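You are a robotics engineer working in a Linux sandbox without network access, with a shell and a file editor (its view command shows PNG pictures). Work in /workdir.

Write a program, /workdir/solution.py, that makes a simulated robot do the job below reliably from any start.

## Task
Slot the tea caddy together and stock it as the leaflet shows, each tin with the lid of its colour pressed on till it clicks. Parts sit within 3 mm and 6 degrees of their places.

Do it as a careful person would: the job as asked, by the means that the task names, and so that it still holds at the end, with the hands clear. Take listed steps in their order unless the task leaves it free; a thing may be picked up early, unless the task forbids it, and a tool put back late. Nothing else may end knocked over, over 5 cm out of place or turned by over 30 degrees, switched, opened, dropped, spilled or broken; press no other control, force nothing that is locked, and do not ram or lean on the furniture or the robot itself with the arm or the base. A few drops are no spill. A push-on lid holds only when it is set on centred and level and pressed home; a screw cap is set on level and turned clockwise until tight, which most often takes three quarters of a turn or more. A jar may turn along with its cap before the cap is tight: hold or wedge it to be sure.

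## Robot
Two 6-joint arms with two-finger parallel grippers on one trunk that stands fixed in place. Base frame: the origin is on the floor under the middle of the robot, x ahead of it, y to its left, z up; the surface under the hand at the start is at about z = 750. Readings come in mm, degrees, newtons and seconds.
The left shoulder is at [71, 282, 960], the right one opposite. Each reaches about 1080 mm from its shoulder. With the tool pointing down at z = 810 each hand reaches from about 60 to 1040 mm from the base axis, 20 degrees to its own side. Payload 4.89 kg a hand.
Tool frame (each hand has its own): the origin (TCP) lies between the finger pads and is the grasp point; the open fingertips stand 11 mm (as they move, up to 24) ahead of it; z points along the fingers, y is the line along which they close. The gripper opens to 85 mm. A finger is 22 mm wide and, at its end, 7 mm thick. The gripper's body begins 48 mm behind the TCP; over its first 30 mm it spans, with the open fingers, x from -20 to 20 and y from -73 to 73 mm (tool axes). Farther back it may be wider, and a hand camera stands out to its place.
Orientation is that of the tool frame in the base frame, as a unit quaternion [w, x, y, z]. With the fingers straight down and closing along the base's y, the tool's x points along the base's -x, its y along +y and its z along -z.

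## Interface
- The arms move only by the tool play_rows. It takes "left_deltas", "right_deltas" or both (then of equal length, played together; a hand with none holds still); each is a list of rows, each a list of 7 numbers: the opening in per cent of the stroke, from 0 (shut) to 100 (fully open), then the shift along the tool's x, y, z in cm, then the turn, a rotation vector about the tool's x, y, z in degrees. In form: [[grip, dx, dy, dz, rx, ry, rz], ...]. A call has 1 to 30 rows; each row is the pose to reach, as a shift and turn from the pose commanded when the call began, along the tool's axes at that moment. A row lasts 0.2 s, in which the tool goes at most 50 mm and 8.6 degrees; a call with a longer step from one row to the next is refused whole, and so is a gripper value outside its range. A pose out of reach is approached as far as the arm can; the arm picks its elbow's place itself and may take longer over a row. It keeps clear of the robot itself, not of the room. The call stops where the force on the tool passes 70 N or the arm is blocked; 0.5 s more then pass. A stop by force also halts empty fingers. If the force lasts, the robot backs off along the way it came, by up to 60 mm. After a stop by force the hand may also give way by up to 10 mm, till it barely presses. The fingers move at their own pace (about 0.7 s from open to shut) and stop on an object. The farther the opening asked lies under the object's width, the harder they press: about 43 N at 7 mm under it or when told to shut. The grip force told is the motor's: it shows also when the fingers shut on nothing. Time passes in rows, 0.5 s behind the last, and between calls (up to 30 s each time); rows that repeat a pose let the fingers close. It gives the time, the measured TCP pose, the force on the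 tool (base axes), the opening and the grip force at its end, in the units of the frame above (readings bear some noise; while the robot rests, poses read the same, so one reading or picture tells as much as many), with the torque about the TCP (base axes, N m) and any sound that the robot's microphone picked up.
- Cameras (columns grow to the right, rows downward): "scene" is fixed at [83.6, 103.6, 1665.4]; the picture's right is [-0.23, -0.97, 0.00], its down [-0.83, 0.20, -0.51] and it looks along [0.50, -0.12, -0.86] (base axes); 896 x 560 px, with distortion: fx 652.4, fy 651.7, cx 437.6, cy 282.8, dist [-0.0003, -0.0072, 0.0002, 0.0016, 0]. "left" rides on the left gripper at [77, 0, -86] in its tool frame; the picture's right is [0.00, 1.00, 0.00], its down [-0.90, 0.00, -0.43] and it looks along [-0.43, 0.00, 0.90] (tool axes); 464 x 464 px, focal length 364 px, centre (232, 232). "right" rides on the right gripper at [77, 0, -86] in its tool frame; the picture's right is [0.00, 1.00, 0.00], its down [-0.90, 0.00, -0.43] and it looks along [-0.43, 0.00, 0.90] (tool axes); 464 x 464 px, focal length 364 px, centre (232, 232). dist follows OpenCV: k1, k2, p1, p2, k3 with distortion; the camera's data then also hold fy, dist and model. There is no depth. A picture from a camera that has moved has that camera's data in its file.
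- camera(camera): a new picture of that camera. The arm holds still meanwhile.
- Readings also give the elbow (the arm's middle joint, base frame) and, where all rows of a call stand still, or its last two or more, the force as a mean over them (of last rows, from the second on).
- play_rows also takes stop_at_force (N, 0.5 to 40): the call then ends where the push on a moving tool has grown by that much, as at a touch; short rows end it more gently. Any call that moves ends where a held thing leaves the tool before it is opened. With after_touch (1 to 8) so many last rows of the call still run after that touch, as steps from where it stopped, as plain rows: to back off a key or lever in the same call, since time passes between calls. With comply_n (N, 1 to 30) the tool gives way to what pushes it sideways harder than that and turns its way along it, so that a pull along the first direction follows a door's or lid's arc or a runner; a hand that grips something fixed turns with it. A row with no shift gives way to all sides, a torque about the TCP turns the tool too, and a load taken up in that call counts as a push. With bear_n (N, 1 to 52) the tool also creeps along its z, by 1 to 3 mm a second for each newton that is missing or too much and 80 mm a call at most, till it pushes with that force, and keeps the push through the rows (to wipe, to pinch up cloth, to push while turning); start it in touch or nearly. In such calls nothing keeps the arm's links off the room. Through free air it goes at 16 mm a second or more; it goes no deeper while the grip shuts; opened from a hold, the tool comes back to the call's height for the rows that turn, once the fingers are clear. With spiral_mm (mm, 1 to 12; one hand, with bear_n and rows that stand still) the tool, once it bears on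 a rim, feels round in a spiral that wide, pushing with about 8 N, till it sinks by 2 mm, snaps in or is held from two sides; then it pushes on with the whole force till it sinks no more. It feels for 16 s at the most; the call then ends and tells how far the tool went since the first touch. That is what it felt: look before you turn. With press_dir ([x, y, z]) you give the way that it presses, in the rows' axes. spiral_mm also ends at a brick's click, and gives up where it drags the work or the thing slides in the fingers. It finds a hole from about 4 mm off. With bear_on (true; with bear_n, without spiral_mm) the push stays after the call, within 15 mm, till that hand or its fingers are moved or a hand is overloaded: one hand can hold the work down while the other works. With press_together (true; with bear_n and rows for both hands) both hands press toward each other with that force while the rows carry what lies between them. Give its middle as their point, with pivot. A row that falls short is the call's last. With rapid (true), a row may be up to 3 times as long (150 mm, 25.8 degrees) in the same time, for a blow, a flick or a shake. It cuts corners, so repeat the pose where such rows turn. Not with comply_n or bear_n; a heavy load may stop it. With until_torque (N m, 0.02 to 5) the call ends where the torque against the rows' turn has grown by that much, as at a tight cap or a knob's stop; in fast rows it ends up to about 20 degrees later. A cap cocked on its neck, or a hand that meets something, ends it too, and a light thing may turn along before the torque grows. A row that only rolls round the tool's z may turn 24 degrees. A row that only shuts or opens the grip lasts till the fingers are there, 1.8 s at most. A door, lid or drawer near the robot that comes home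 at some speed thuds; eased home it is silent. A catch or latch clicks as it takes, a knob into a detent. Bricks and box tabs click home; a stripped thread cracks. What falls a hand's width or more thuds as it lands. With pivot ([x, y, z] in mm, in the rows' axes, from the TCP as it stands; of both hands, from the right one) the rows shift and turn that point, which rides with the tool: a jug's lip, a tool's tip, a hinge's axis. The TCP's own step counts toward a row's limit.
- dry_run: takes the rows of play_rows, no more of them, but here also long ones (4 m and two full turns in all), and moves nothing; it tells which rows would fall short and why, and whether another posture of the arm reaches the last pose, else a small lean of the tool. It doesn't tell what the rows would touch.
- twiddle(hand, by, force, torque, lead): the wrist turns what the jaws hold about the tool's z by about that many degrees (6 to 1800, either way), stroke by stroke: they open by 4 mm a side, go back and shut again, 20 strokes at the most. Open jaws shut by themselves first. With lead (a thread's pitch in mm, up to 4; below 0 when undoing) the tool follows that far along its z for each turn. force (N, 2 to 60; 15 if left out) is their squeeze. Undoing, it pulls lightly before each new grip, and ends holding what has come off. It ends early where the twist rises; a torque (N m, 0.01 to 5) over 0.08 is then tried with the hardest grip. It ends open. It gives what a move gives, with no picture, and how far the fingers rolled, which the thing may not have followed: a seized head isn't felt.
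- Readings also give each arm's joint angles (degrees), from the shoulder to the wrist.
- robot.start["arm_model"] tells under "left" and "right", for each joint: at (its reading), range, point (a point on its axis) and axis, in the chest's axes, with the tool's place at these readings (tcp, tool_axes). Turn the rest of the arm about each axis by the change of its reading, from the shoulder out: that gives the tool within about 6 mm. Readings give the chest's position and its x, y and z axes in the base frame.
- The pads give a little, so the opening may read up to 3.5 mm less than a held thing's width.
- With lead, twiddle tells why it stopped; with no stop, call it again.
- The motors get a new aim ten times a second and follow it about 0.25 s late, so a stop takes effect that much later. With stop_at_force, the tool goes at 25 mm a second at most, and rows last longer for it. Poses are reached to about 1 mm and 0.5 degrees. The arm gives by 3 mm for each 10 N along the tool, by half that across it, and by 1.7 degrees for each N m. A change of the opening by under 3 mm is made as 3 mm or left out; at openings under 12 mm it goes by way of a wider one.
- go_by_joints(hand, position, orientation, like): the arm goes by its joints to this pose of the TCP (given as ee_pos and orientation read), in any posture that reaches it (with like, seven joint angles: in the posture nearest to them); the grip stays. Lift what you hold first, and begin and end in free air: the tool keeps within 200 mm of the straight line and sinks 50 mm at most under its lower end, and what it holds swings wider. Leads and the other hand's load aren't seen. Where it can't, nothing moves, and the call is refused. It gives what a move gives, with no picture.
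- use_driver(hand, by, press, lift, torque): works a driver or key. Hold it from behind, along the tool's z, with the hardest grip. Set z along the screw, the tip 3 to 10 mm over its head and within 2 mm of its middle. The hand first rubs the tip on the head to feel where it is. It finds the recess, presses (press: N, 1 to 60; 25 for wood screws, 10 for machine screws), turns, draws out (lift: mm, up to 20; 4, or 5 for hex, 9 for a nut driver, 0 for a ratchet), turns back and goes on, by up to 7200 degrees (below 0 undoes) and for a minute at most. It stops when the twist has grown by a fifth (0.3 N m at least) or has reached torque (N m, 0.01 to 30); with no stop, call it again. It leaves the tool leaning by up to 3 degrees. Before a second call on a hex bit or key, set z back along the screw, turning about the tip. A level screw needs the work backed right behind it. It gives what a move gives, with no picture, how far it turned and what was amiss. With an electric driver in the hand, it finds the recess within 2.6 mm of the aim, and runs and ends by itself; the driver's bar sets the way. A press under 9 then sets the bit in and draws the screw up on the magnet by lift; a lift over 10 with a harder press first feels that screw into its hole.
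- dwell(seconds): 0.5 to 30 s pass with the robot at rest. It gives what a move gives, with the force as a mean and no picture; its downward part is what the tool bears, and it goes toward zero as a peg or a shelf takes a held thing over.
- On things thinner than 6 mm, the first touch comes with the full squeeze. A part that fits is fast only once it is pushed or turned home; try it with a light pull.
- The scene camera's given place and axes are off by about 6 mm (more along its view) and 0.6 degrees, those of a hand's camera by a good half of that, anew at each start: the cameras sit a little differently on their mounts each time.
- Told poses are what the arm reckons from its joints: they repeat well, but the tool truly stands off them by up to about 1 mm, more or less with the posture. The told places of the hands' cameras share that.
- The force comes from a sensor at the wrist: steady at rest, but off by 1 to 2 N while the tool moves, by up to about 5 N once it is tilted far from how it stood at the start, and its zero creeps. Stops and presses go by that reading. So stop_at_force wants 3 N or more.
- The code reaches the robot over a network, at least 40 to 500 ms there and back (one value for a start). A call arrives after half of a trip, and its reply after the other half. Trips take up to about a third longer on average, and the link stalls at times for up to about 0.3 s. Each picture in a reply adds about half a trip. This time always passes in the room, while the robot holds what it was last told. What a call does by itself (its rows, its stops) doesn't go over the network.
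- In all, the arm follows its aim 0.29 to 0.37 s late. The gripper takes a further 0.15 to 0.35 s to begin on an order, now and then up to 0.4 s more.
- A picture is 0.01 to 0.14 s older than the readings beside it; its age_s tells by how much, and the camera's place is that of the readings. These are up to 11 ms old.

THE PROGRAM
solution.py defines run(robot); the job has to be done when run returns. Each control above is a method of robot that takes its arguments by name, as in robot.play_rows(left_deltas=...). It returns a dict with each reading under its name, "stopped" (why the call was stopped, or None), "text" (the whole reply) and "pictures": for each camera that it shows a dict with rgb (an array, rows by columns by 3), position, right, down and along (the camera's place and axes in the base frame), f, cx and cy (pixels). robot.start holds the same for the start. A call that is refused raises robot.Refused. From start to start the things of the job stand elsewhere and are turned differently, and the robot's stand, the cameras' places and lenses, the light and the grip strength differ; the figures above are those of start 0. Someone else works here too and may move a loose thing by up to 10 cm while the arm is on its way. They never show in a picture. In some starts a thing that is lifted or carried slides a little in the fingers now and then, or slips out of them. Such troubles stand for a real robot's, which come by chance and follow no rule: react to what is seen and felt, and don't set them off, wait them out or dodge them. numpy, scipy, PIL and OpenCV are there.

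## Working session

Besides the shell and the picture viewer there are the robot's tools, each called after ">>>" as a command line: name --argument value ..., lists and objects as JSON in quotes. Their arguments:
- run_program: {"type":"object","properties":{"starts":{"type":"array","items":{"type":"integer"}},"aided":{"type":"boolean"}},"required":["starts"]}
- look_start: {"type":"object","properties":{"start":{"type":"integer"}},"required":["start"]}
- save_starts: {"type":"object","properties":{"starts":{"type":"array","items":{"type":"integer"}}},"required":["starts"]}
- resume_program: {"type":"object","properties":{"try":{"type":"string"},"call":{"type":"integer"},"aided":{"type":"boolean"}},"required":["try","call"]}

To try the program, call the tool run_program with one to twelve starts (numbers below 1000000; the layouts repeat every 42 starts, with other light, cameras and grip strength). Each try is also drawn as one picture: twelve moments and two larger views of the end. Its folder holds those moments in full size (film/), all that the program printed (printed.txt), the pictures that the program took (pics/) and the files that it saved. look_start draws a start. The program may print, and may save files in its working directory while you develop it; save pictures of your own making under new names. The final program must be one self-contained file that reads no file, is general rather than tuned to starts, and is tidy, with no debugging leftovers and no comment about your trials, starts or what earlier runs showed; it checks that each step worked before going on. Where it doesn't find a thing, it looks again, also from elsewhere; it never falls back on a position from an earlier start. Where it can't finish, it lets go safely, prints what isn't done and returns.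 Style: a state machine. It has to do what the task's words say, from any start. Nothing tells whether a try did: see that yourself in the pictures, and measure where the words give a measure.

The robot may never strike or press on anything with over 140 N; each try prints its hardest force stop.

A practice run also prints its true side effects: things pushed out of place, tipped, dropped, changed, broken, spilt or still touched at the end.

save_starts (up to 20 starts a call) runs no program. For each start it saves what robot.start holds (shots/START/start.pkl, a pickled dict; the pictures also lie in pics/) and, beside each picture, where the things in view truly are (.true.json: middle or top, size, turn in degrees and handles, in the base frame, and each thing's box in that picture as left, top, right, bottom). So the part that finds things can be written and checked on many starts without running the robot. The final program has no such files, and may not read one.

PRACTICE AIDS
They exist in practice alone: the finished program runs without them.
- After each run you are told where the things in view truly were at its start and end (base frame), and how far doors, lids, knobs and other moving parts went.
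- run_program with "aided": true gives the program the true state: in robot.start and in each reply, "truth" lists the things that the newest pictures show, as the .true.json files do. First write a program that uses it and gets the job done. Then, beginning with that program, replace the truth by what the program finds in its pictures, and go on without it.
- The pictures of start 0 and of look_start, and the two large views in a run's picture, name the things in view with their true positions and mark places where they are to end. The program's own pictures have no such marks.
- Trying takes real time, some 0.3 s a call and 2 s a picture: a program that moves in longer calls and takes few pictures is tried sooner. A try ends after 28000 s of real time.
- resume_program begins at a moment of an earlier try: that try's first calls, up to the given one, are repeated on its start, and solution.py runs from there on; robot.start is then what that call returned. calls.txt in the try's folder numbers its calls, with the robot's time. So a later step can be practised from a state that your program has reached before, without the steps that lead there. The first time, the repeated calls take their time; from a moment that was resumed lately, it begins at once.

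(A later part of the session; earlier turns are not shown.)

```bash
cd /workdir && cat src/a_head.py src/c_arm.py src/d_view.py
```

```text
"""Assembles and stocks the tea caddy. Lengths are in mm, angles in degrees, forces in N."""
import collections
import functools
import itertools
import re

import cv2
import numpy as np
from numpy.linalg import inv
from scipy import ndimage
from scipy.spatial.transform import Rotation

X, Y, Z = np.eye(3)
HANDS = ("left", "right")


# ---------------------------------------------------------------- poses

def unit(v):
    v = np.asarray(v, float)
    return v / np.maximum(np.linalg.norm(v, axis=-1, keepdims=True), 1e-12)


def turn(vector):
    return Rotation.from_rotvec(np.asarray(vector, float), degrees=True).as_matrix()


def turn_of(matrix):
    return Rotation.from_matrix(matrix[:3, :3]).as_rotvec(degrees=True)


def pose(position=(0, 0, 0), axes=None):
    T = np.eye(4)
    T[:3, 3] = position
    if axes is not None:
        T[:3, :3] = axes
    return T


def flat(position, yaw=0.0):
    return pose(position, turn(Z * yaw))


def apply(T, points):
    return np.asarray(points, float) @ T[:3, :3].T + T[:3, 3]


def shifted(T, by):
    return pose(T[:3, 3] + by, T[:3, :3])


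def lifted(T, height):
    return shifted(T, (height - T[2, 3]) * Z)


def nudged(T, step):
    """T shifted and turned along its own axes by the six numbers of step."""
    return T @ pose(step[:3], turn(step[3:6]))


def stepped(T, step, about):
    """T carried along as the pose about is nudged by step."""
    return nudged(about, step) @ inv(about) @ T


def between(A, B, share):
    return pose(A[:3, 3] + share * (B[:3, 3] - A[:3, 3]), A[:3, :3] @ turn(share * turn_of(inv(A) @ B)))


def apart(A, B):
    """The distance and the angle between two poses."""
    return np.linalg.norm(A[:3, 3] - B[:3, 3]), np.linalg.norm(turn_of(inv(A) @ B))


def heading(v):
    return np.degrees(np.arctan2(v[1], v[0]))


def wrap(angle, period=360.0):
    return (angle + period / 2) % period - period / 2


def angle_between(a, b):
    return np.degrees(np.arccos(np.clip(unit(a) @ unit(b), -1, 1)))


def hand_down(yaw, lean=0.0):
    """Tool axes with the fingers down and the camera facing yaw; lean tips the fingers that way."""
    return turn(Z * yaw) @ turn(Y * (180 - lean))


# ---------------------------------------------------------------- the arms

class Trouble(Exception):
    """A step did not work out; the state machine decides how to go on."""


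class NoWay(Trouble):
    """An arm cannot get to where it should."""


class Lost(Trouble):
    """A fixture has been searched for in vain."""


UPPER_ARM, FOREARM, WRIST_SIDE, WRIST_AHEAD, WRIST_TO_TCP = 425.0, 392.2, 134.0, 100.0, 242.0
REACH = (156.0, 803.0)
ROLL_LIMIT = 168.0
ARM_MARGIN = 12.0
ROW_SHIFT, ROW_TURN, CALL_ROWS = 40.0, 7.5, 30


class Arm:
    """One arm: its kinematics, the room that it takes up, and its moves."""

    def __init__(self, robot, hand, readings):
        self.robot, self.hand, self.readings = robot, hand, readings
        self.side = 1 if hand == "left" else -1
        self.shoulder = np.add(readings["chest position"], robot.start["arm_model"][hand]["point"][0])
        self.offsets, self.shift = [], np.zeros(3)
        self.note_offset(robot.start["pictures"][hand])
        self.aim = self.tool
        self.grip = min(self.opening, STROKE)
        self.load, self.heard = None, []
        self.mount, self.grey = np.zeros(6), None
        self.calibrated, self.parked, self.barred = False, False, []

    @property
    def reading(self):
        w, x, y, z = self.readings[self.hand + "_orientation"]
        return pose(self.readings[self.hand + "_ee_pos"], Rotation.from_quat([x, y, z, w]).as_matrix())

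    @property
    def tool(self):
        """The measured pose, in the frame in which the cameras' pictures are read."""
        return shifted(self.reading, np.median(self.offsets, 0) + self.shift)

    def note_offset(self, picture):
        self.offsets.append(picture["position"] - apply(self.reading, CAMERA_MOUNT[:3, 3]))

    @property
    def opening(self):
        return self.readings[self.hand + "_opening"]

    @property
    def force(self):
        return np.array(self.readings[self.hand + "_force"])

    def posture(self, poses):
        """For tool poses: how far within reach they are, the swing and roll angles, and balls that fill the links."""
        poses = np.asarray(poses).reshape(-1, 4, 4)
        x, z = poses[:, :3, 0], poses[:, :3, 2]
        wrist = poses[:, :3, 3] - WRIST_TO_TCP * z - self.shoulder
        radius = np.hypot(wrist[:, 0], wrist[:, 1])
        swing = np.arctan2(wrist[:, 1], wrist[:, 0]) + self.side * np.arcsin(np.minimum(WRIST_SIDE / radius, 1))
        out = np.stack([np.cos(swing), np.sin(swing), 0 * swing], -1)
        left = np.cross(Z, out)
        ahead = unit(np.cross(z, left))
        roll = np.degrees(np.arctan2((x * np.cross(z, ahead)).sum(1), -(x * ahead).sum(1)))
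        outward = self.side * left
        second = wrist - WRIST_AHEAD * ahead
        first = second + WRIST_SIDE * outward
        span = np.linalg.norm(first, axis=1)
        along = np.clip((UPPER_ARM ** 2 - FOREARM ** 2 + span ** 2) / (2 * span), -UPPER_ARM, UPPER_ARM)
        elbow = unit(first) * along[:, None] + np.cross(unit(first), left) * np.sqrt(UPPER_ARM ** 2 - along ** 2)[:, None]
        reachable = ((span > REACH[0]) & (span < REACH[1]) & (np.abs(roll) < ROLL_LIMIT) & (radius > WRIST_SIDE + 45)
                     & (np.abs((z * left).sum(1)) < 0.9) & (np.abs(swing) < np.radians(160)))
        balls = [(0 * elbow, 70)] + [(elbow * s - 138 * outward, 68 if s in (0, 1) else 52) for s in np.linspace(0, 1, 7)]
        balls += [(elbow, 66)] + [(elbow + (first - elbow) * s, 44) for s in np.linspace(0.15, 0.85, 6)]
        balls += [(first + 25 * outward, 52), (first - 50 * outward, 44), (second - 25 * ahead, 50), (second, 50),
                  (wrist - 25 * z, 50), (wrist, 50), (wrist + 60 * z, 44)]
        centres = np.stack([centre for centre, _ in balls], 1) + self.shoulder
        for barred in self.barred:
            reachable &= np.linalg.norm(centres - barred, axis=2).max(1) > 25
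        within = np.where(reachable, np.minimum(span - REACH[0], REACH[1] - span), 0)
        return within, np.degrees(swing), roll, centres, np.array([r for _, r in balls], float)

    def solids(self, T=None):
        """The room that this arm takes up, now or at T, as the other arm has to mind it."""
        T = self.aim if T is None else T
        _, _, _, centres, radii = self.posture(T)
        balls = [drum(r, -r, r).moved(pose(c)) for c, r in zip(centres[0], radii)]
        return balls + [box((-60, -80, -160), (100, 80, 30)).moved(T)]

    def perches(self):
        """Poses in which the arm may wait, the usual one first."""
        for height, bearing, radius in itertools.product((1120, 1250), (40, 25, 10, 0, -15, -30, 65, 90), (300, 380)):
            way = turn(Z * self.side * bearing) @ X
            yield pose(self.shoulder * (1, 1, 0) + radius * way + height * Z, hand_down(heading(way)))

    def keeps_off(self, T, solids, margin=0.0):
        """Whether at T both the links and the hand have room to spare."""
        return self.arm_clearance(T, solids)[0] > margin and self.hand_clearance(T, self.swept(), solids)[0] > 22

    def arm_clearance(self, poses, solids):
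        """For each pose, the room to spare round the links; far below zero where it is out of reach."""
        poses = np.asarray(poses).reshape(-1, 4, 4)
        within, _, _, centres, radii = self.posture(poses)
        spare = (nearest(centres[:, 3:], solids, 130.0) - radii[3:]).min(1)
        marks = np.array([[0, 0, 0], [0, 45, -60], [0, -45, -60], [70, 0, -97], [-25, 0, -100], [0, 0, -150]], float)
        hand = marks @ poses[:, :3, :3].transpose(0, 2, 1) + poses[:, None, :3, 3]
        hand = np.concatenate([hand, centres[:, -3:]], 1)
        gaps = np.linalg.norm(hand[:, :, None] - centres[:, None, :8], axis=-1) - radii[:8] - 40
        return np.where(within > 0, np.min([spare, gaps.min((1, 2)), within + ARM_MARGIN / 2], 0) - ARM_MARGIN, -1000.0)

    @staticmethod
    def hand_clearance(poses, points, solids):
        """For each pose, the least distance of these points of the tool frame from the solids."""
        poses = np.asarray(poses).reshape(-1, 4, 4)
        parts = [poses[i:i + 12] for i in range(0, len(poses), 12)]
        return np.concatenate([nearest(points @ p[:, :3, :3].transpose(0, 2, 1) + p[:, None, :3, 3], solids, 30.0).min(1)
                               for p in parts])

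    def leg(self, A, B, step=ROW_SHIFT):
        """Poses from A to B, a row apart. The hand swings round the way that the wrist's range allows."""
        _, swing, roll, _, _ = self.posture([A, B])
        _, _, z, w = Rotation.from_matrix(B[:3, :3] @ A[:3, :3].T).as_quat()
        expected = swing[1] - swing[0] + roll[1] - roll[0]
        yaw = expected + wrap(2 * np.degrees(np.arctan2(z, w)) - expected)
        rest = turn_of(A[:3, :3].T @ turn(-Z * yaw) @ B[:3, :3])
        way = B[:3, 3] - A[:3, 3]
        rate = np.linalg.norm(Z * yaw + A[:3, :3] @ rest)
        count = int(np.ceil(max(np.linalg.norm(way) / step, rate / ROW_TURN, 1)))
        return [pose(A[:3, 3] + s * way, turn(Z * yaw * s) @ A[:3, :3] @ turn(rest * s))
                for s in np.linspace(0, 1, count + 1)[1:]]

    def swept(self):
        """Points of the hand and of what it holds, in the tool frame."""
        points = hand_points(round(self.opening))
        if self.load is not None:
            points = np.vstack([points, apply(self.load.in_hand, self.load.shape.skin)])
        return points

    def route(self, goal, solids, start=None, points=None):
        """Poses to pass on a free way to goal, or None."""
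        start = self.aim if start is None else start
        points = self.swept() if points is None else points
        ends = np.array([start, goal])
        need_hand = np.minimum(self.hand_clearance(ends, points, solids) - 0.5, 18.0)
        need_arm = min(self.arm_clearance(ends, solids).min() - 1, 0.0)
        if self.arm_clearance(goal, solids)[0] < -ARM_MARGIN / 2:
            return None

        def free(A, B):
            path = np.array([A] + self.leg(A, B, 12.0))
            if np.abs(np.diff(self.posture(path)[2])).max() > 90:
                return False
            if A is start and need_arm < -100:
                path = path[np.argmax(self.posture(path)[0] > 0):]
            if self.arm_clearance(path, solids).min() < max(need_arm, -100):
                return False
            away = np.linalg.norm(path[:, None, :3, 3] - ends[:, :3, 3], axis=-1)
            need = np.minimum((need_hand + 0.15 * np.maximum(away - 70, 0)).min(1), 18.0)
            return (self.hand_clearance(path, points, solids) >= need).all()

        def exits(T, height):
            rise = max(height - T[2, 3], 0.0)
            inward = unit((self.shoulder - T[:3, 3]) * (1, 1, 0))
            for way in (Z, Z + 0.35 * inward, T[:3, 2] / min(T[2, 2], -0.5), Z + inward, Z - 0.5 * inward):
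                yield shifted(T, rise * way)

        if free(start, goal):
            return [goal]
        for height in (900.0, 960.0, 1030.0, 1110.0):
            up = next((T for T in exits(start, height) if free(start, T)), None)
            over = next((T for T in exits(goal, height) if free(T, goal)), None)
            if up is None or over is None:
                continue
            if free(up, over):
                return [up, over, goal]
            for bearing, radius in itertools.product((30, 55, 5), (520, 380)):
                middle = self.shoulder + turn(-Z * self.side * bearing) @ (radius * X)
                middle[2] = height + 40
                first, second = pose(middle, up[:3, :3]), pose(middle, over[:3, :3])
                if free(up, first) and free(first, second) and free(second, over):
                    return [up, first, second, over, goal]
        return None

    def play(self, poses, grip=None, **options):
        """One call of rows through these poses. Returns why it stopped, or None."""
        self.grip = self.grip if grip is None else min(grip, STROKE)
        steps = [inv(self.aim) @ T for T in poses]
        rows = [[100 * self.grip / STROKE, *map(float, D[:3, 3] / 10), *map(float, turn_of(D))] for D in steps]
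        reply = self.robot.play_rows(**{self.hand + "_deltas": rows}, **options)
        self.readings.update(reply)
        self.heard += re.findall(r"heard: (.*)", reply["text"])
        stopped, tool = reply["stopped"], self.tool
        if stopped and "row's line" in stopped:
            line = [between(A, B, s) for A, B in zip([self.aim] + poses, poses) for s in np.linspace(0, 1, 21)]
            self.aim = min(line, key=lambda T: sum(apart(T, tool)))
        else:
            self.aim = tool if stopped else poses[-1]
        return stopped

    def heard_click(self):
        return any("snap" in sound or "click" in sound for sound in self.heard)

    def settle(self):
        """In free air the arm stands where it was sent; if it does not, go on from where it is."""
        gap, angle = apart(self.aim, self.tool)
        if gap > 1.6 or angle > 0.8:
            self.play([self.aim] * 2)
            gap, angle = apart(self.aim, self.tool)
            if gap > 1.6 or angle > 0.8:
                self.aim = self.tool

    def move(self, *goals, grip=None, step=ROW_SHIFT):
        """Goes through the poses in free air, easing into each."""
        for _ in range(2):
            path = []
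            for A, B in zip((self.aim,) + goals, goals):
                if max(apart(A, B)) > 0.05 or B is goals[-1]:
                    leg = self.leg(A, B, step)
                    path += leg[:-1] + [between(([A] + leg)[-2], B, 0.7), B]
            while path:
                count = min(len(path), CALL_ROWS)
                while np.abs(np.cumsum([apart(A, B)[1] for A, B in zip([self.aim] + path, path[:count])]))[-1] > 170:
                    count -= 1
                stopped = self.play(path[:count], grip)
                path = path[count:]
                self.check_load()
                if stopped:
                    raise Trouble(f"the {self.hand} arm {stopped}")
            self.settle()
            if apart(self.aim, goals[-1])[0] < 0.01:
                return
            goals = goals[-1:]
        if apart(self.tool, goals[-1])[0] > 3:
            self.fall_short(goals[-1])

    def bar(self, goal):
        """Notes a posture that the arm has turned out not to get to, so that the next plan does not count on it."""
        self.barred.append(self.posture(goal)[3][0])

    def fall_short(self, goal):
        self.bar(goal)
        self.aim = self.tool
        raise Trouble(f"the {self.hand} arm fell short of its goal")

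    def holds(self, width, slack=0.0):
        """Whether the fingers have stopped on something of about that width, which may lie askew between them."""
        return width - min(6.0, 0.6 * width) < self.opening < width + 3 + 1.5 * slack

    def check_load(self):
< truncated lines 345-373 >
...elf.aim, view.tool, 0.3)
        return view


# ---------------------------------------------------------------- pictures

HUES = {"red": (2, 8, 0.45), "yellow": (48, 7, 0.6), "green": (136, 25, 0.35), "blue": (219, 10, 0.5),
        "brown": (23, 8, 0.38), "wood": (35, 9, 0.33), "board": (27, 10, 0.33)}


def ramp(value, zero, one):
    return np.clip((value - zero) / (one - zero), 0, 1)


def lookup(image, uv):
    """The image's values at pixel places of any array shape."""
    cloud = uv.reshape(-1, 2).astype(np.float32)
    rows = -(-len(cloud) // 1024)
    cloud = np.resize(cloud, (max(rows, 1), 1024, 2))
    found = cv2.remap(image, cloud, None, cv2.INTER_LINEAR, borderMode=cv2.BORDER_CONSTANT, borderValue=0)
    return found.reshape(-1, *image.shape[2:])[:uv[..., 0].size].reshape(uv.shape[:-1] + image.shape[2:])


class View:
    """A picture with its camera; that of a hand follows the calibration of that hand's mount."""

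    def __init__(self, picture, arm=None):
        self.rgb = np.asarray(picture["rgb"])[..., :3]
        axes = np.stack([picture["right"], picture["down"], picture["along"]], 1)
        self.told = pose(picture["position"], Rotation.from_matrix(axes).as_matrix())
        self.focal = np.array([picture["f"], picture.get("fy", picture["f"])])
        self.centre = np.array([picture["cx"], picture["cy"]]) - 0.5
        self.dist = picture.get("dist")
        self.arm = arm
        self.tool, self.opening = (self.told @ inv(CAMERA_MOUNT), arm.opening) if arm else (None, None)
        self.held = arm.load.shape.at(self.tool @ arm.load.in_hand) if arm and arm.load else []

    @property
    def camera(self):
        return nudged(self.told, self.arm.mount) if self.arm else self.told

    @property
    def eye(self):
        return self.camera[:3, 3]

    def project(self, points, camera=None):
        q = apply(inv(self.camera if camera is None else camera), points)
        depth = np.maximum(q[..., 2], 1.0)
        x, y = np.clip(q[..., 0] / depth, -3, 3), np.clip(q[..., 1] / depth, -3, 3)
        if self.dist is not None:
            k1, k2, p1, p2, k3 = self.dist
            r2 = np.minimum(x * x + y * y, 1.5)
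            gain = 1 + r2 * (k1 + r2 * (k2 + r2 * k3))
            x, y = x * gain + 2 * p1 * x * y + p2 * (r2 + 2 * x * x), y * gain + p1 * (r2 + 2 * y * y) + 2 * p2 * x * y
        return np.stack([x, y], -1) * self.focal + self.centre

    def cover(self, solids, grow=0):
        """The pixels that the solids take up, grown by so many pixels."""
        mask = np.zeros(self.rgb.shape[:2], np.uint8)
        back = inv(self.camera)
        for solid in solids:
            corners = solid.corners()
            if (apply(back, corners)[:, 2] < 5).any():
                corners = solid.skin(solid.half.max() / 8)
                corners = corners[apply(back, corners)[:, 2] > 5]
            if len(corners) > 2:
                cv2.fillConvexPoly(mask, cv2.convexHull(self.project(corners).round().astype(np.int32)), 1)
        return cv2.dilate(mask, np.ones((2 * grow + 1, 2 * grow + 1), np.uint8)) > 0

    def clear(self):
        """1 where a pixel shows the room, 0 at the border and behind the hand's own fingers."""
        mask = np.zeros(self.rgb.shape[:2], np.float32)
        mask[3:-3, 3:-3] = 1
        if self.arm:
            fingers = [s.moved(self.tool) for s in finger_solids(self.opening) + PALM_SOLIDS[:2]]
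            mask[self.cover(fingers, 3 if self.arm.calibrated else 14)] = 0
        return mask

    def sees(self, points, hiders=()):
        """For each point: whether it is in the picture with none of the solids before it."""
        seen, hiders = lookup(self.clear, self.project(points)) > 0.99, [*hiders, *self.held]
        if seen.any() and hiders:
            points = points + 2 * unit(self.eye - points)
            middle = points[seen].mean(0)
            sight = self.eye + np.linspace(0, 1, 40)[:, None] * (middle - self.eye)
            reach = np.linalg.norm(points[seen] - middle, axis=1).max() + 12
            for solid in hiders:
                if solid.distance(sight).min() < reach:
                    seen &= ~solid.hides(self.eye, points, 0.7)
        return seen

    @property
    def warmth(self):
        """For each pixel: how far its red exceeds its blue, as a share of its brightness."""
        red, green, blue = cv2.split(cv2.GaussianBlur(self.rgb.astype(np.float32), (0, 0), 1.3))
        return (red - blue) / (red + green + blue + 6)

    @property
    @functools.lru_cache(maxsize=8)
    def smooth(self):
        return cv2.GaussianBlur(self.rgb.astype(np.float32), (0, 0), 0.7)

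    @functools.lru_cache(maxsize=18)
    def gradients(self, blur):
        """Per pixel the sums over the colours of gx*gx, gx*gy and gy*gy, in units of the picture's grain."""
        image = cv2.GaussianBlur(self.rgb.astype(np.float32), (0, 0), blur) * np.float32(blur / 8.8)
        gx, gy = cv2.Sobel(image, -1, 1, 0), cv2.Sobel(image, -1, 0, 1)
        tensor = cv2.merge([cv2.transform(product, np.ones((1, 3))) for product in (gx * gx, gx * gy, gy * gy)])
        return tensor / np.float32(max(np.percentile(tensor[::3, ::3, 0] + tensor[::3, ::3, 2], 40), 0.3))

    def edginess(self, uv, normal, blur=1.1):
        """From 0 to 1: how clearly an edge with this normal passes through each pixel place."""
        xx, xy, yy = np.moveaxis(lookup(self.gradients(blur), uv), -1, 0)
        across = xx * normal[..., 0] ** 2 + 2 * xy * normal[..., 0] * normal[..., 1] + yy * normal[..., 1] ** 2
        strength = np.maximum(np.sqrt(np.maximum(across, 0)) - np.sqrt(np.maximum(xx + yy - across, 0)) - 0.7, 0)
        return strength / (strength + 4.0)

    @property
    @functools.lru_cache(maxsize=20)
    def hsv(self):
        """Hue, saturation and value, with the camera's colour cast taken out."""
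        image = cv2.GaussianBlur(self.rgb.astype(np.float32), (0, 0), 0.9) + 2
        pixels = image[::4, ::4].reshape(-1, 3)
        tint = pixels / pixels.mean(1, keepdims=True)
        grey = tint[(np.ptp(tint, axis=1) < 0.3) & (pixels.mean(1) > 20)]
        cast = np.median(grey, 0) / (0.975, 0.995, 1.03) if len(grey) > 300 else np.ones(3)
        return cv2.cvtColor((image / np.clip(cast, 0.92, 1.08) / 255).astype(np.float32), cv2.COLOR_RGB2HSV)

    @functools.lru_cache(maxsize=20)
    def likeness(self, colour):
        """From 0 to 1 for each pixel: how much it is of that colour. White is warmer than the grey of the tray."""
        hue, saturation, value = cv2.split(self.hsv)
        if colour == "white":
            level = float(np.percentile(value[self.clear > 0], 25))
            warm = np.maximum(ramp(self.warmth - self.arm.grey, 0.007, 0.018), ramp(value, 0.95, 0.99))
            return warm * ramp(saturation, 0.24, 0.14) * ramp(value, min(1.5 * level, 0.24), min(3.6 * level, 0.6))
        middle, spread, strength = HUES[colour]
        return (ramp(np.abs(wrap(hue - middle)), 1.6 * spread, spread) * ramp(saturation, 0.55 * strength, strength)
                * ramp(value * saturation, 0.02, 0.04))

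    def snap(self, uv, normal, reach):
        """The offset along the normal to the best edge within reach, and whether there is one."""
        steps = np.arange(-reach - 0.75, reach + 0.76, 0.25)
        along = np.stack([normal[:, 1], -normal[:, 0]], -1)
        line = uv[:, None] + normal[:, None] * steps[:, None]
        profile = sum(lookup(self.smooth, line + k * along[:, None]) for k in (-1.2, 0, 1.2)) / 3
        slope = np.linalg.norm(profile[:, 4:] - profile[:, :-4], axis=2)
        places = steps[3:-3]
        before, peak, after = slope[:, :-2], slope[:, 1:-1], slope[:, 2:]
        merit = np.where((peak >= before) & (peak >= after), peak / (1 + (places / reach) ** 2), 0)
        rows, best = np.arange(len(uv)), merit.argmax(1)
        before, peak, after = before[rows, best], peak[rows, best], after[rows, best]
        offset = places[best] + 0.125 * np.clip((after - before) / (2 * peak - before - after + 1e-6), -1, 1)
        weight = self.edginess(uv + normal * offset[:, None], normal) * (merit[rows, best] > 0)
        return offset, weight


# ---------------------------------------------------------------- fitting shapes to pictures

class Shape:
    """The solids of a thing and the edges that it shows: straight lines, rims (radius, z) and round sides."""

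    def __init__(self, solids, lines=(), rims=(), sides=(), spacing=4.0, detail=None):
        self.solids, self.lines, self.sides, self.spacing = solids, lines, sides, spacing
        self.detail = solids if detail is None else detail
        points, ways = [], []
        for a, b in lines:
            a, way = np.array(a, float), np.subtract(b, a)
            count = max(3, int(np.linalg.norm(way) / spacing))
            points.append(a + way * (np.arange(count)[:, None] + 1) / (count + 1))
            ways.append(np.tile(unit(way), (count, 1)))
        for radius, z in rims:
            angles = np.linspace(0, 2 * np.pi, int(2 * np.pi * radius / spacing), endpoint=False)
            ring = np.stack([np.cos(angles), np.sin(angles), 0 * angles], -1)
            points.append(radius * ring + z * Z)
            ways.append(np.cross(Z, ring))
        self.points, self.ways = np.vstack(points), np.vstack(ways)

    def skin(self):
        return np.vstack([solid.skin(7.0) for solid in self.solids])

    def at(self, T):
        return [solid.moved(T) for solid in self.solids]

    def edges(self, T, view, hiders=()):
        """Points and directions, in the shape's frame, of the edges that this view can show."""
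        eye = apply(inv(T), view.eye)
        points, ways = [self.points], [self.ways]
        for (radius, low, high), sign in itertools.product(self.sides, (1, -1)):
            if np.hypot(*eye[:2]) > radius + 5:
                angle = np.arctan2(eye[1], eye[0]) + sign * np.arccos(radius / np.hypot(*eye[:2]))
                heights = np.linspace(low, high, max(2, int((high - low) / self.spacing)) + 2)[1:-1, None]
                points.append(radius * np.array([np.cos(angle), np.sin(angle), 0]) + heights * Z)
                ways.append(np.tile(Z, (len(heights), 1)))
        points, ways = np.vstack(points), np.vstack(ways)
        placed = apply(T, points)
        seen = np.linalg.norm(view.project(placed + ways @ T[:3, :3].T) - view.project(placed), axis=1) > 0.15
        for solid in self.detail:
            seen &= ~solid.hides(eye, points, -0.25)
        seen[seen] = view.sees(placed[seen], hiders)
        return points[seen], ways[seen]


def project_edges(view, poses, points, ways):
    """Pixel places and normals of edge points, for one pose or a stack of them."""
    axes = np.swapaxes(poses[..., :3, :3], -1, -2)
    placed = points @ axes + poses[..., None, :3, 3]
    uv = view.project(placed)
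    along = unit(view.project(placed + ways @ axes) - uv)
    return uv, np.stack([-along[..., 1], along[..., 0]], -1)


def edge_scores(shape, poses, views, hiders=(), tolerance=0.0, most=160):
    """For each of some nearby poses, from 0 to 1: how well edges within the tolerance bear the shape out."""
    poses = np.asarray(poses)
    total, count = np.zeros(len(poses)), 0
    middle = poses[np.linalg.norm(poses[:, :3, 3] - poses[:, :3, 3].mean(0), axis=1).argmin()]
    for view in views:
        points, ways = shape.edges(middle, view, hiders)
        every = len(points) // most + 1
        if len(points):
            pixels = tolerance * view.focal[0] / np.linalg.norm(apply(middle, points.mean(0)) - view.eye)
            blur = 1.1 if pixels < 2.5 else 2.0 if pixels < 5 else 3.5
            for i in range(0, len(poses), 2000):
                uv, normal = project_edges(view, poses[i:i + 2000], points[::every], ways[::every])
                total[i:i + 2000] += every * view.edginess(uv, normal, blur).sum(1)
            count += len(points)
    return total / max(count, 20)


def pose_grid(T, **spans):
    """Poses round T; each of x, y, z, rx, ry, rz that is given as (half range, step) is varied."""
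    names = ("x", "y", "z", "rx", "ry", "rz")
    values = [np.arange(-round(spans[n][0] / spans[n][1]), round(spans[n][0] / spans[n][1]) + 1) * spans[n][1]
              if n in spans else [0.0] for n in names]
    steps = np.stack(np.meshgrid(*values), -1).reshape(-1, 6)
    grid = np.tile(np.eye(4), (len(steps), 1, 1))
    grid[:, :3, :3], grid[:, :3, 3] = turn(steps[:, 3:]), steps[:, :3]
    return T @ grid


def sweep(shape, T, views, hiders=(), about=None, **spans):
    """The pose of a grid round T, along its own axes or those of about, at which the edges fit best."""
    about = T if about is None else about
    grid = pose_grid(about, **spans) @ inv(about) @ T
    tolerance = max(step for name, (_, step) in spans.items() if len(name) == 1)
    return grid[edge_scores(shape, grid, views, hiders, tolerance).argmax()]


def refine(shape, start, views, slack, hiders=(), reaches=(3.0, 2.0, 1.5), arm=None, about=None):
    """Fits the pose to the edges; slack is how far it may stray along and about its own axes or those of about.

    With arm, that hand's camera mount is fitted along. Returns the pose and the share of edge points borne out."""
    about = start if about is None else about
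    slack = np.r_[np.maximum(slack, 1e-3), [4.0] * 3 + [0.5] * 3 if arm else []]
    step = np.r_[np.zeros(6), arm.mount if arm else []]
    support = 0.0
    for reach in reaches:
        T, matches, count = stepped(start, step, about), [], 0
        for view in views:
            points, ways = shape.edges(T, view, hiders)
            count += len(points)
            if len(points):
                uv, normal = project_edges(view, T, points, ways)
                offset, weight = view.snap(uv, normal, reach)
                matches.append((view, points, uv + normal * offset[:, None], normal, weight))
        if count < 8:
            return T, 0.0

        def misses(step):
            T = stepped(start, step, about)
            return np.concatenate([((view.project(apply(T, points), nudged(view.told, step[6:]) if arm else None) - found)
                                    * normal).sum(1) for view, points, found, normal, _ in matches])

        weights = np.concatenate([match[4] for match in matches])
        miss = misses(step)
        slopes = np.stack([(misses(step + 0.01 * e) - miss) / 0.01 for e in np.eye(len(step))], 1)
        change = np.zeros(len(step))
        for k in range(6):
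            w = weights / (1 + ((miss + slopes @ change) / (reach / min(1 + k, 3.5))) ** 2)
            change = -np.linalg.solve((slopes.T * w) @ slopes + np.diag(slack ** -2.0), (slopes.T * w) @ miss + step / slack ** 2)
        step = step + change
        support = ((np.abs(miss + slopes @ change) < 0.9) & (weights > 0.15)).sum() / max(count, 20)
        if arm:
            arm.mount = step[6:]
    return stepped(start, step, about), support
```

```bash
cd /workdir && cat dev/t70.py dev/t71.py dev/L.py dev/hook.py dev/sum.py build.sh; ls runs | tail -20
```

```text
from L import *
j=state(32,85,'223_carry');c=j.cell;p=j.thing
ims=[]
for n in (63,64,66):
    v=nth(32,85,n,c);T=v.tool@p.in_hand
    ims.append(overlay(v,[(CLIP,T if n>63 else j.origin)],2.5,450))
sheet(ims,3)
import glob,re,numpy as np,collections
n=collections.Counter()
for d in sorted(glob.glob('/workdir/runs/0[23]*_start*')):
    if int(d.split('/')[-1][:3])<21: continue
    try: L=open(d+'/log.txt').read().split('\n')
    except: continue
    cur=lean='?';k=0
    for i,l in enumerate(L):
        if l.startswith('sight'): cur=l[6:l.index(' call')];k=0
        m=re.match(r'   plan (\w+) (\w+) .* lean (\d+)',l)
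        if m: lean=m[1][0]+m[2][0]+m[3]
        if l.startswith('   fit_held'):
            k+=1;n[cur.split()[-1]]+=1
            if k>3: continue
            v=None if 'NONE' in l else eval(l[12:])
            if v is None or np.hypot(*v[:2])>2.5 or abs(v[2])>3:
                nx=[x for x in L[i+1:i+9] if x.startswith('   feel') or x.startswith('   error')]
                print(d.split('/')[-1].replace('_start','/'),cur,lean,v,'|',*[re.sub(r' \[[^\]]*\]$','',x.strip()).replace(' True','') for x in nx[:3]])
print(n)
import glob,pickle,json,sys,types,time
src=''.join(open(f).read() for f in sorted(glob.glob('/workdir/src/[a-z]_*.py')))
open('/tmp/allsrc.py','w').write(src)
exec(compile(src,'/tmp/allsrc.py','exec'))
from grid import grid
from PIL import Image
np.set_printoptions(suppress=True,precision=2,linewidth=170)
U=np.array([.7071,-.7071,0]);V=np.array([.7071,.7071,0])
def rundir(n): return glob.glob(f'/workdir/runs/{int(n):03d}_*')[0]
def fake(hand='left'): return types.SimpleNamespace(mount=np.zeros(6),calibrated=False,tool=None,opening=85,hand=hand,load=None)
def gam(im,g=.65): return (255*(im/255.)**g).astype(np.uint8)
def overlay(view,items,zoom=1,size=None,centre=None,hiders=(),col=(0,255,255)):
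    im=cv2.resize(gam(view.rgb),None,fx=zoom,fy=zoom,interpolation=cv2.INTER_CUBIC)
    for shape,T in items:
        p,w=shape.edges(T,view,hiders)
        for u in view.project(apply(T,p)):
            x,y=((u+.5)*zoom-.5).round().astype(int)
            im[max(y,0):y+1+(zoom>1.9),max(x,0):x+1+(zoom>1.9)]=col
    if size:
        c=(view.project(items[0][1][:3,3] if centre is None else centre)*zoom).astype(int)
        im=cv2.getRectSubPix(im,(size,size),(float(c[0]),float(c[1])))
    return im
def ruled(view,o,ex,ey,w,h,s,step=5):
    a,b=np.meshgrid((np.arange(w)-w/2)*s,(np.arange(h)-h/2)*s)
    uv=view.project(np.asarray(o,float)+a[...,None]*ex+b[...,None]*ey).astype(np.float32)
    im=gam(cv2.remap(view.rgb,uv,None,cv2.INTER_CUBIC))
    for k in range(-600,601,step):
        x=int(round(w/2+k/s));y=int(round(h/2+k/s))
        cv2.line(im,(x,h-8),(x,h),(255,255,0),1);cv2.putText(im,str(k),(x-8,h-12),0,.3,(255,255,0))
        cv2.line(im,(0,y),(8,y),(255,255,0),1);cv2.putText(im,str(k),(10,y+3),0,.3,(255,255,0))
        for j in range(-600,601,step): cv2.circle(im,(x,int(round(h/2+j/s))),0,(0,255,255),1)
    return im
def shot(s):
    d=pickle.load(open(f'/workdir/shots/{s}/start.pkl','rb'))
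    t=json.load(open(f'/workdir/shots/{s}/pics/000_scene.true.json'))['things']
    vs={'scene':View(d['pictures']['scene'])}
    for h in HANDS:
        a=fake(h);w,x,y,z=d[h+'_orientation'];a.tool=pose(d[h+'_ee_pos'],Rotation.from_quat([x,y,z,w]).as_matrix());vs[h]=View(d['pictures'][h],a)
    return d,t,vs
class Mock:
    Refused=RuntimeError
    def __init__(self,s):
        self.start=pickle.load(open(f'/workdir/shots/{s}/start.pkl','rb'));self.r={k:v for k,v in self.start.items() if k!='pictures'};self.calls=0
        self.T={h:pose(self.r[h+'_ee_pos'],Rotation.from_quat(np.roll(self.r[h+'_orientation'],-1)).as_matrix()) for h in HANDS}
    def play_rows(self,left_deltas=None,right_deltas=None,**o):
        h='left' if left_deltas else 'right';rows=left_deltas or right_deltas;r=np.array(rows[-1]);self.calls+=1
        self.T[h]=nudged(self.T[h],np.r_[r[1:4]*10,r[4:]]);self.r['clock']+=.2*len(rows)+.8
        self.r[h+'_ee_pos']=self.T[h][:3,3];self.r[h+'_orientation']=np.roll(Rotation.from_matrix(self.T[h][:3,:3]).as_quat(),1);self.r[h+'_opening']=r[0]*.85
        return dict(self.r,stopped=None,text='')
    def camera(self,camera):
        p=dict(self.start['pictures'][camera])
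        if camera!='scene':
            C=self.T[camera]@CAMERA_MOUNT;p.update(position=C[:3,3],right=C[:3,0],down=C[:3,1],along=C[:3,2])
        return dict(pictures={camera:p})
def load(run,s):
    d=pickle.load(open(f'/workdir/runs/{int(run):03d}_start{s}/log.pkl','rb'));a=fake();a.mount=d['mount'];a.calibrated=True;vs=[]
    for rgb,told,focal,centre,op in d['views']:
        a.opening=op;v=View(dict(rgb=rgb,position=told[:3,3],right=told[:3,0],down=told[:3,1],along=told[:3,2],f=focal[0],cx=centre[0]+.5,cy=centre[1]+.5),a);vs.append(v)
    d['truth']=json.load(open(f'/workdir/shots/{s%42}/pics/000_scene.true.json'))['things']
    return d,a,vs
def state(run,s,name):
    import io
    f=name if '/' in name else glob.glob(f'/workdir/runs/{int(run):03d}_start{s}/state_{name}*')[0]
    SH={k:v for k,v in globals().items() if isinstance(v,Shape)}
    class Ld(pickle.Unpickler):
        def persistent_load(self,k): return None if k=='robot' else SH.get(k) or globals()[k]
    j=Ld(open(f,'rb')).load()[0]
    for p in j.cell.parts: p.__dict__.setdefault('lost_at',None);p.__dict__.setdefault('seen',True)
    for a in j.cell.arms: a.__dict__.setdefault('barred',[]);a.__dict__.setdefault('grey',None)
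    for p in j.steps: p.__dict__.setdefault('leeway',1.7)
    for v in j.views: v.__dict__.setdefault('held',[])
    return j
def pic(run,s,n,cell):
    f=sorted(glob.glob(f'/workdir/runs/{int(run):03d}_start{s}/pics/*.png'));f=[x for x in f if not x.split('/')[-1].startswith('000')][n]
    j=json.load(open(f[:-4]+'.json'));j['rgb']=np.array(Image.open(f));a=cell.left if 'left' in f else cell.right
    j['position']=np.array(j['position'])+a.shift
    return View(j,a)
def picn(run,s,n,cell):
    f=glob.glob(f'/workdir/runs/{int(run):03d}_start{s}/pics/{n:03d}_*.png')[0]
    j=json.load(open(f[:-4]+'.json'));j['rgb']=np.array(Image.open(f));a=cell.left if 'left' in f else cell.right
    j['position']=np.array(j['position'])+a.shift
    return View(j,a)
def calls(run,s,lo=0,hi=9999):
    return [(int(x.split('/')[-1][:3]),x.split('/')[-1][4]) for x in sorted(glob.glob(f'/workdir/runs/{int(run):03d}_start{s}/pics/*.png')) if lo<=int(x.split('/')[-1][:3])<=hi]
def sheet(ims,cols=3,f='/workdir/dev/o.png'):
    ims=list(ims)
    while len(ims)%cols: ims.append(ims[0]*0)
    Image.fromarray(np.vstack([np.hstack(ims[i:i+cols]) for i in range(0,len(ims),cols)])).save(f)
def snaps(view,shape,T,hid,zoom=3,size=700,centre=None,reach=2.5):
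    im=cv2.resize(gam(view.rgb),None,fx=zoom,fy=zoom,interpolation=cv2.INTER_CUBIC)
    p,w=shape.edges(T,view,hid);uv,n=project_edges(view,T,p,w);o,wt=view.snap(uv,n,reach)
    for u,k,d,q in zip(uv,n,o,wt):
        a=tuple(((u+.5)*zoom-.5).round().astype(int));b=tuple(((u+k*d+.5)*zoom-.5).round().astype(int))
        col=(255,0,255) if q<=.15 else (0,255,0) if abs(d)<.9 else (255,0,0)
        cv2.line(im,a,b,col,1);cv2.circle(im,a,1,col,-1)
    c=view.project(T[:3,3] if centre is None else centre)*zoom
    return cv2.getRectSubPix(im,(size,size),(float(c[0]),float(c[1])))
def nth(run,s,n,cell):
    f=sorted((x for x in glob.glob(f'/workdir/runs/{int(run):03d}_start{s}/pics/*.png') if not x.split('/')[-1].startswith('000')),key=lambda x:int(x.split('/')[-1].split('_')[0]))[n-1]
    j=json.load(open(f[:-4]+'.json'));j['rgb']=np.array(Image.open(f));a=cell.left if 'left' in f else cell.right
    j['position']=np.array(j['position'])+a.shift
    v=View(j,a);v.held=[];v.tool=v.told@inv(CAMERA_MOUNT);return v

# ======== development only
import pickle, time, traceback, os, io
SHAPES = {k: v for k, v in globals().items() if isinstance(v, Shape)}
CLASSES = {c.__name__: c for c in (Job, Step, Cell, Thing, Arm, View, Solid, Grasp, Plan, Trouble, NoWay)}
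View.__getstate__ = lambda self: {k: v for k, v in self.__dict__.items() if k != 'clear'}
class Saver(pickle.Pickler):
    def persistent_id(self, o):
        if isinstance(o, Shape): return next(k for k, v in SHAPES.items() if v is o)
        if isinstance(o, type) and CLASSES.get(o.__name__) is o: return o.__name__
        if o is ROBOT: return 'robot'
class Loader(pickle.Unpickler):
    def persistent_load(self, k): return ROBOT if k == 'robot' else SHAPES.get(k) or CLASSES[k]
LOG = []
def log(*a): LOG.append(' '.join(str(x) for x in a))
def r1(v): return np.round(np.asarray(v, float), 1).tolist()
class Counter:
    def __init__(self, robot): self.robot, self.start, self.Refused, self.n, self.pics = robot, robot.start, robot.Refused, 0, 0
    def __getattr__(self, name):
        def call(**kw):
            self.n += 1; self.pics += name == 'camera'
            r = getattr(self.robot, name)(**kw)
            if r.get('stopped') and "row's line" not in r['stopped'] or 'spiral_mm' in kw: log('   STOP', self.n, r['stopped'], [l[:150] for l in r['text'].split('\n') if 'spiral' in l or 'felt' in l])
            if name != 'camera': open('trace.txt', 'a').write(f"#{self.n} {name} {[(k, v) for k, v in kw.items() if 'deltas' not in k]}\n" + '\n'.join(l for l in r.get('text', '').split('\n') if not re.match(r'(left|right)_(joint|elbow|orient|moment)|chest', l)) + '\n')
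            for h in re.findall(r"heard: (.*)", r.get('text', '')): log('   heard', self.n, h)
            return r
        return call
def spy(cls, name, show):
    f = getattr(cls, name)
    def g(*a, **k):
        pre = show(*a, **k); r = f(*a, **k); m = pre(r)
        if m: log('  ', name, *m)
        return r
    setattr(cls, name, g)
def _fit(c, t, vs):
    return lambda r: (t.name, len(vs), round(r[1], 2), r1(apart(r[0], t.T)))
spy(Cell, 'fit_level', lambda c, t, T, vs, play=None: lambda r: (len(vs), round(r[1], 2), r1(apart(r[0], T))))
spy(Cell, 'balance', lambda c, a, vs: lambda r: (a.hand, round(a.grey, 3)))
def _follow(c, t, vs):
    T = t.T
    return lambda r: (not r or apart(T, t.T)[0] > .8) and (t.name, r, r1(apart(T, t.T)))
def _held(c, t, v):
    def f(r):
        if r is None: return ('NONE',)
        p = pose(12 * Z); D = inv(p) @ r @ inv(t.in_hand) @ p
        return r1([D[0, 3], D[2, 3], turn_of(D)[1]]),
    return f
spy(Cell, 'fit', _fit); spy(Cell, 'follow', _follow); spy(Cell, 'fit_held', _held)
spy(Cell, 'find', lambda c, t, vs: lambda r: (t.name, len(vs), round(r[1], 2), r[0] is not None and (r1(apply(inv(c.table.T), r[0][:3, 3])), round(angle_between(r[0][:3, 2], Z)))))
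spy(Cell, 'amiss', lambda c, ps, vs: lambda r: [p.name for p in r])
spy(Cell, 'relocate', lambda c, a, t: (lambda T: lambda r: (t.name, r1(apart(T, t.T))))(t.T))
spy(Cell, 'calibrate', lambda c, a: lambda r: (a.hand, r1(a.mount), r1(a.shift)))
spy(Arm, 'feel', lambda a, *g, force, step: lambda r: (r or force > 8) and (force, r, r1(a.tool[2, 3] - (JOB.destination @ inv(a.load.in_hand) if a.load else g[-1])[2, 3]), r1(a.force)))
_sc = slot_contrast
def slot_contrast(*a):
    r = _sc(*a); log('   slot', r and round(r, 3)); return r
_bs = busyness
def busyness(*a):
    r = _bs(*a); log('   busy', r and round(r, 1)); return r
RESUME = None
STOP_AT = None
SAVE_AT = ('sight', 'choose', 'carry', 'check', 'recover', 'find_stock', 'review', 'finish')
def _guard(f):
    def g(self, state):
        def h():
            try: return state()
            except ValueError: log(traceback.format_exc()[-700:]); print('VALUEERROR'); raise
        return f(self, h)
    return g
Job.advance = _guard(Job.advance)
def run(robot):
    global ROBOT, JOB
    ROBOT = Counter(robot); odd = []
    if RESUME:
        job, name, ROBOT.n = Loader(open(RESUME, 'rb')).load(); state = getattr(job, name)
        for p in job.cell.parts: p.__dict__.setdefault('lost_at', None)
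        if 'PATCH' in globals(): state = PATCH(job) or state
    else:
        job = Job(ROBOT); state = job.find_caddy
    JOB = job
    try:
        while state:
            name = state.__name__
            job.cell.readings.pop('pictures', None)
            if name in SAVE_AT or name == STOP_AT:
                if not isinstance(job.trouble, (str, type(None))): job.trouble = str(job.trouble)
                Saver(open(f'state_{ROBOT.n:03d}_{name}.pkl', 'wb')).dump((job, name, ROBOT.n))
            if name == STOP_AT: break
            if name in ('sight', 'survey', 'recover', 'press', 'slide', 'shove', 'replan', 'put_back', 'review', 'finish', 'find_caddy'):
                log(name, job.thing and job.thing.name, f'call {ROBOT.n} pic {ROBOT.pics} t {job.cell.readings["clock"]:.0f}', job.trouble if name in ('recover', 'survey') else '')
                if name not in ('sight', 'slide', 'review', 'finish') and ROBOT.n > 25: odd.append(f'{name}@{ROBOT.n}')
            if 'BEFORE' in globals(): state = BEFORE(job, name) or state
            state = job.advance(state)
            if name == 'choose' and job.plan: log('   plan', job.plan.arm.hand, 'final' if job.final else 'STOPOVER', round(job.plan.cost, 1), 'lean', round(angle_between((job.thing.T @ job.plan.grasp.tool)[:3, 2], -Z)), 'open', job.plan.opening)
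            if name == 'check' and job.final and job.thing.T is not None: log('   error', r1(job.step.error(job.thing.T)), job.step.done)
            open('log.txt', 'w').write('\n'.join(LOG) + '\n')
    except Exception:
        print(traceback.format_exc()[-900:])
    print(ROBOT.n, 'calls', *odd[:14])
import sys,glob,re
run=int(sys.argv[1])
for d in sorted(glob.glob(f'/workdir/runs/{run:03d}_start*')):
    if len(sys.argv)>2 and d.split('start')[1] not in sys.argv[2:]: continue
    out=[];cur='';worst=0;so=0;low=1
    for l in open(d+'/log.txt').read().split('\n'):
        if l.startswith('sight'): cur=l[6:l.index(' call')]
        m=re.match(r'   error \[([-\d.]+), ([-\d.]+), ([-\d.]+)\] (\w+)',l)
        if m and m[4]=='True': worst=max(worst,float(m[1]))
        if m and m[4]=='False': out.append(f'{cur} off {m[1]},{m[2]},{m[3]}')
        so+='STOPOVER' in l
        m=re.match(r'(recover|survey|shove|press|replan|put_back) (.*) call (\d+) pic \d+ t \d+ ?(.*)',l)
        if m and int(m[3])>25: out.append(f"{m[1]}@{m[3]} {m[4] or m[2]}".replace('the ','').replace(' out of fingers','').replace(' is not to be found','?'))
        if 'STOP ' in l and 'left the tool' not in l: out.append(cur+(' grope' if 'None [' in l else l[7:90]))
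        if l.startswith('   relocate') or 'thud' in l or l.startswith('   amiss'): out.append(l.strip())
        m=re.match(r'   find (.*) (\d+) ([\d.]+) (.*)',l)
        if m and cur: out.append(f'[{m[3]} {m[4][-4:-1]}]')
    print(d.split('/')[-1],f'worst {worst} stopovers {so}:','; '.join(out)[:1500])
#!/bin/sh
# usage: build.sh [hookfile]
cd /workdir; cat src/[a-z]_*.py $1 > solution.py; python -m py_compile solution.py && rm -rf __pycache__
028_start47
029_start20
029_start31
030_start14
030_start20
030_start31
031_start20
031_start31
032_start84
032_start85
032_start86
032_start87
032_start88
032_start89
032_start90
032_start91
032_start92
032_start93
032_start94
032_start95
```

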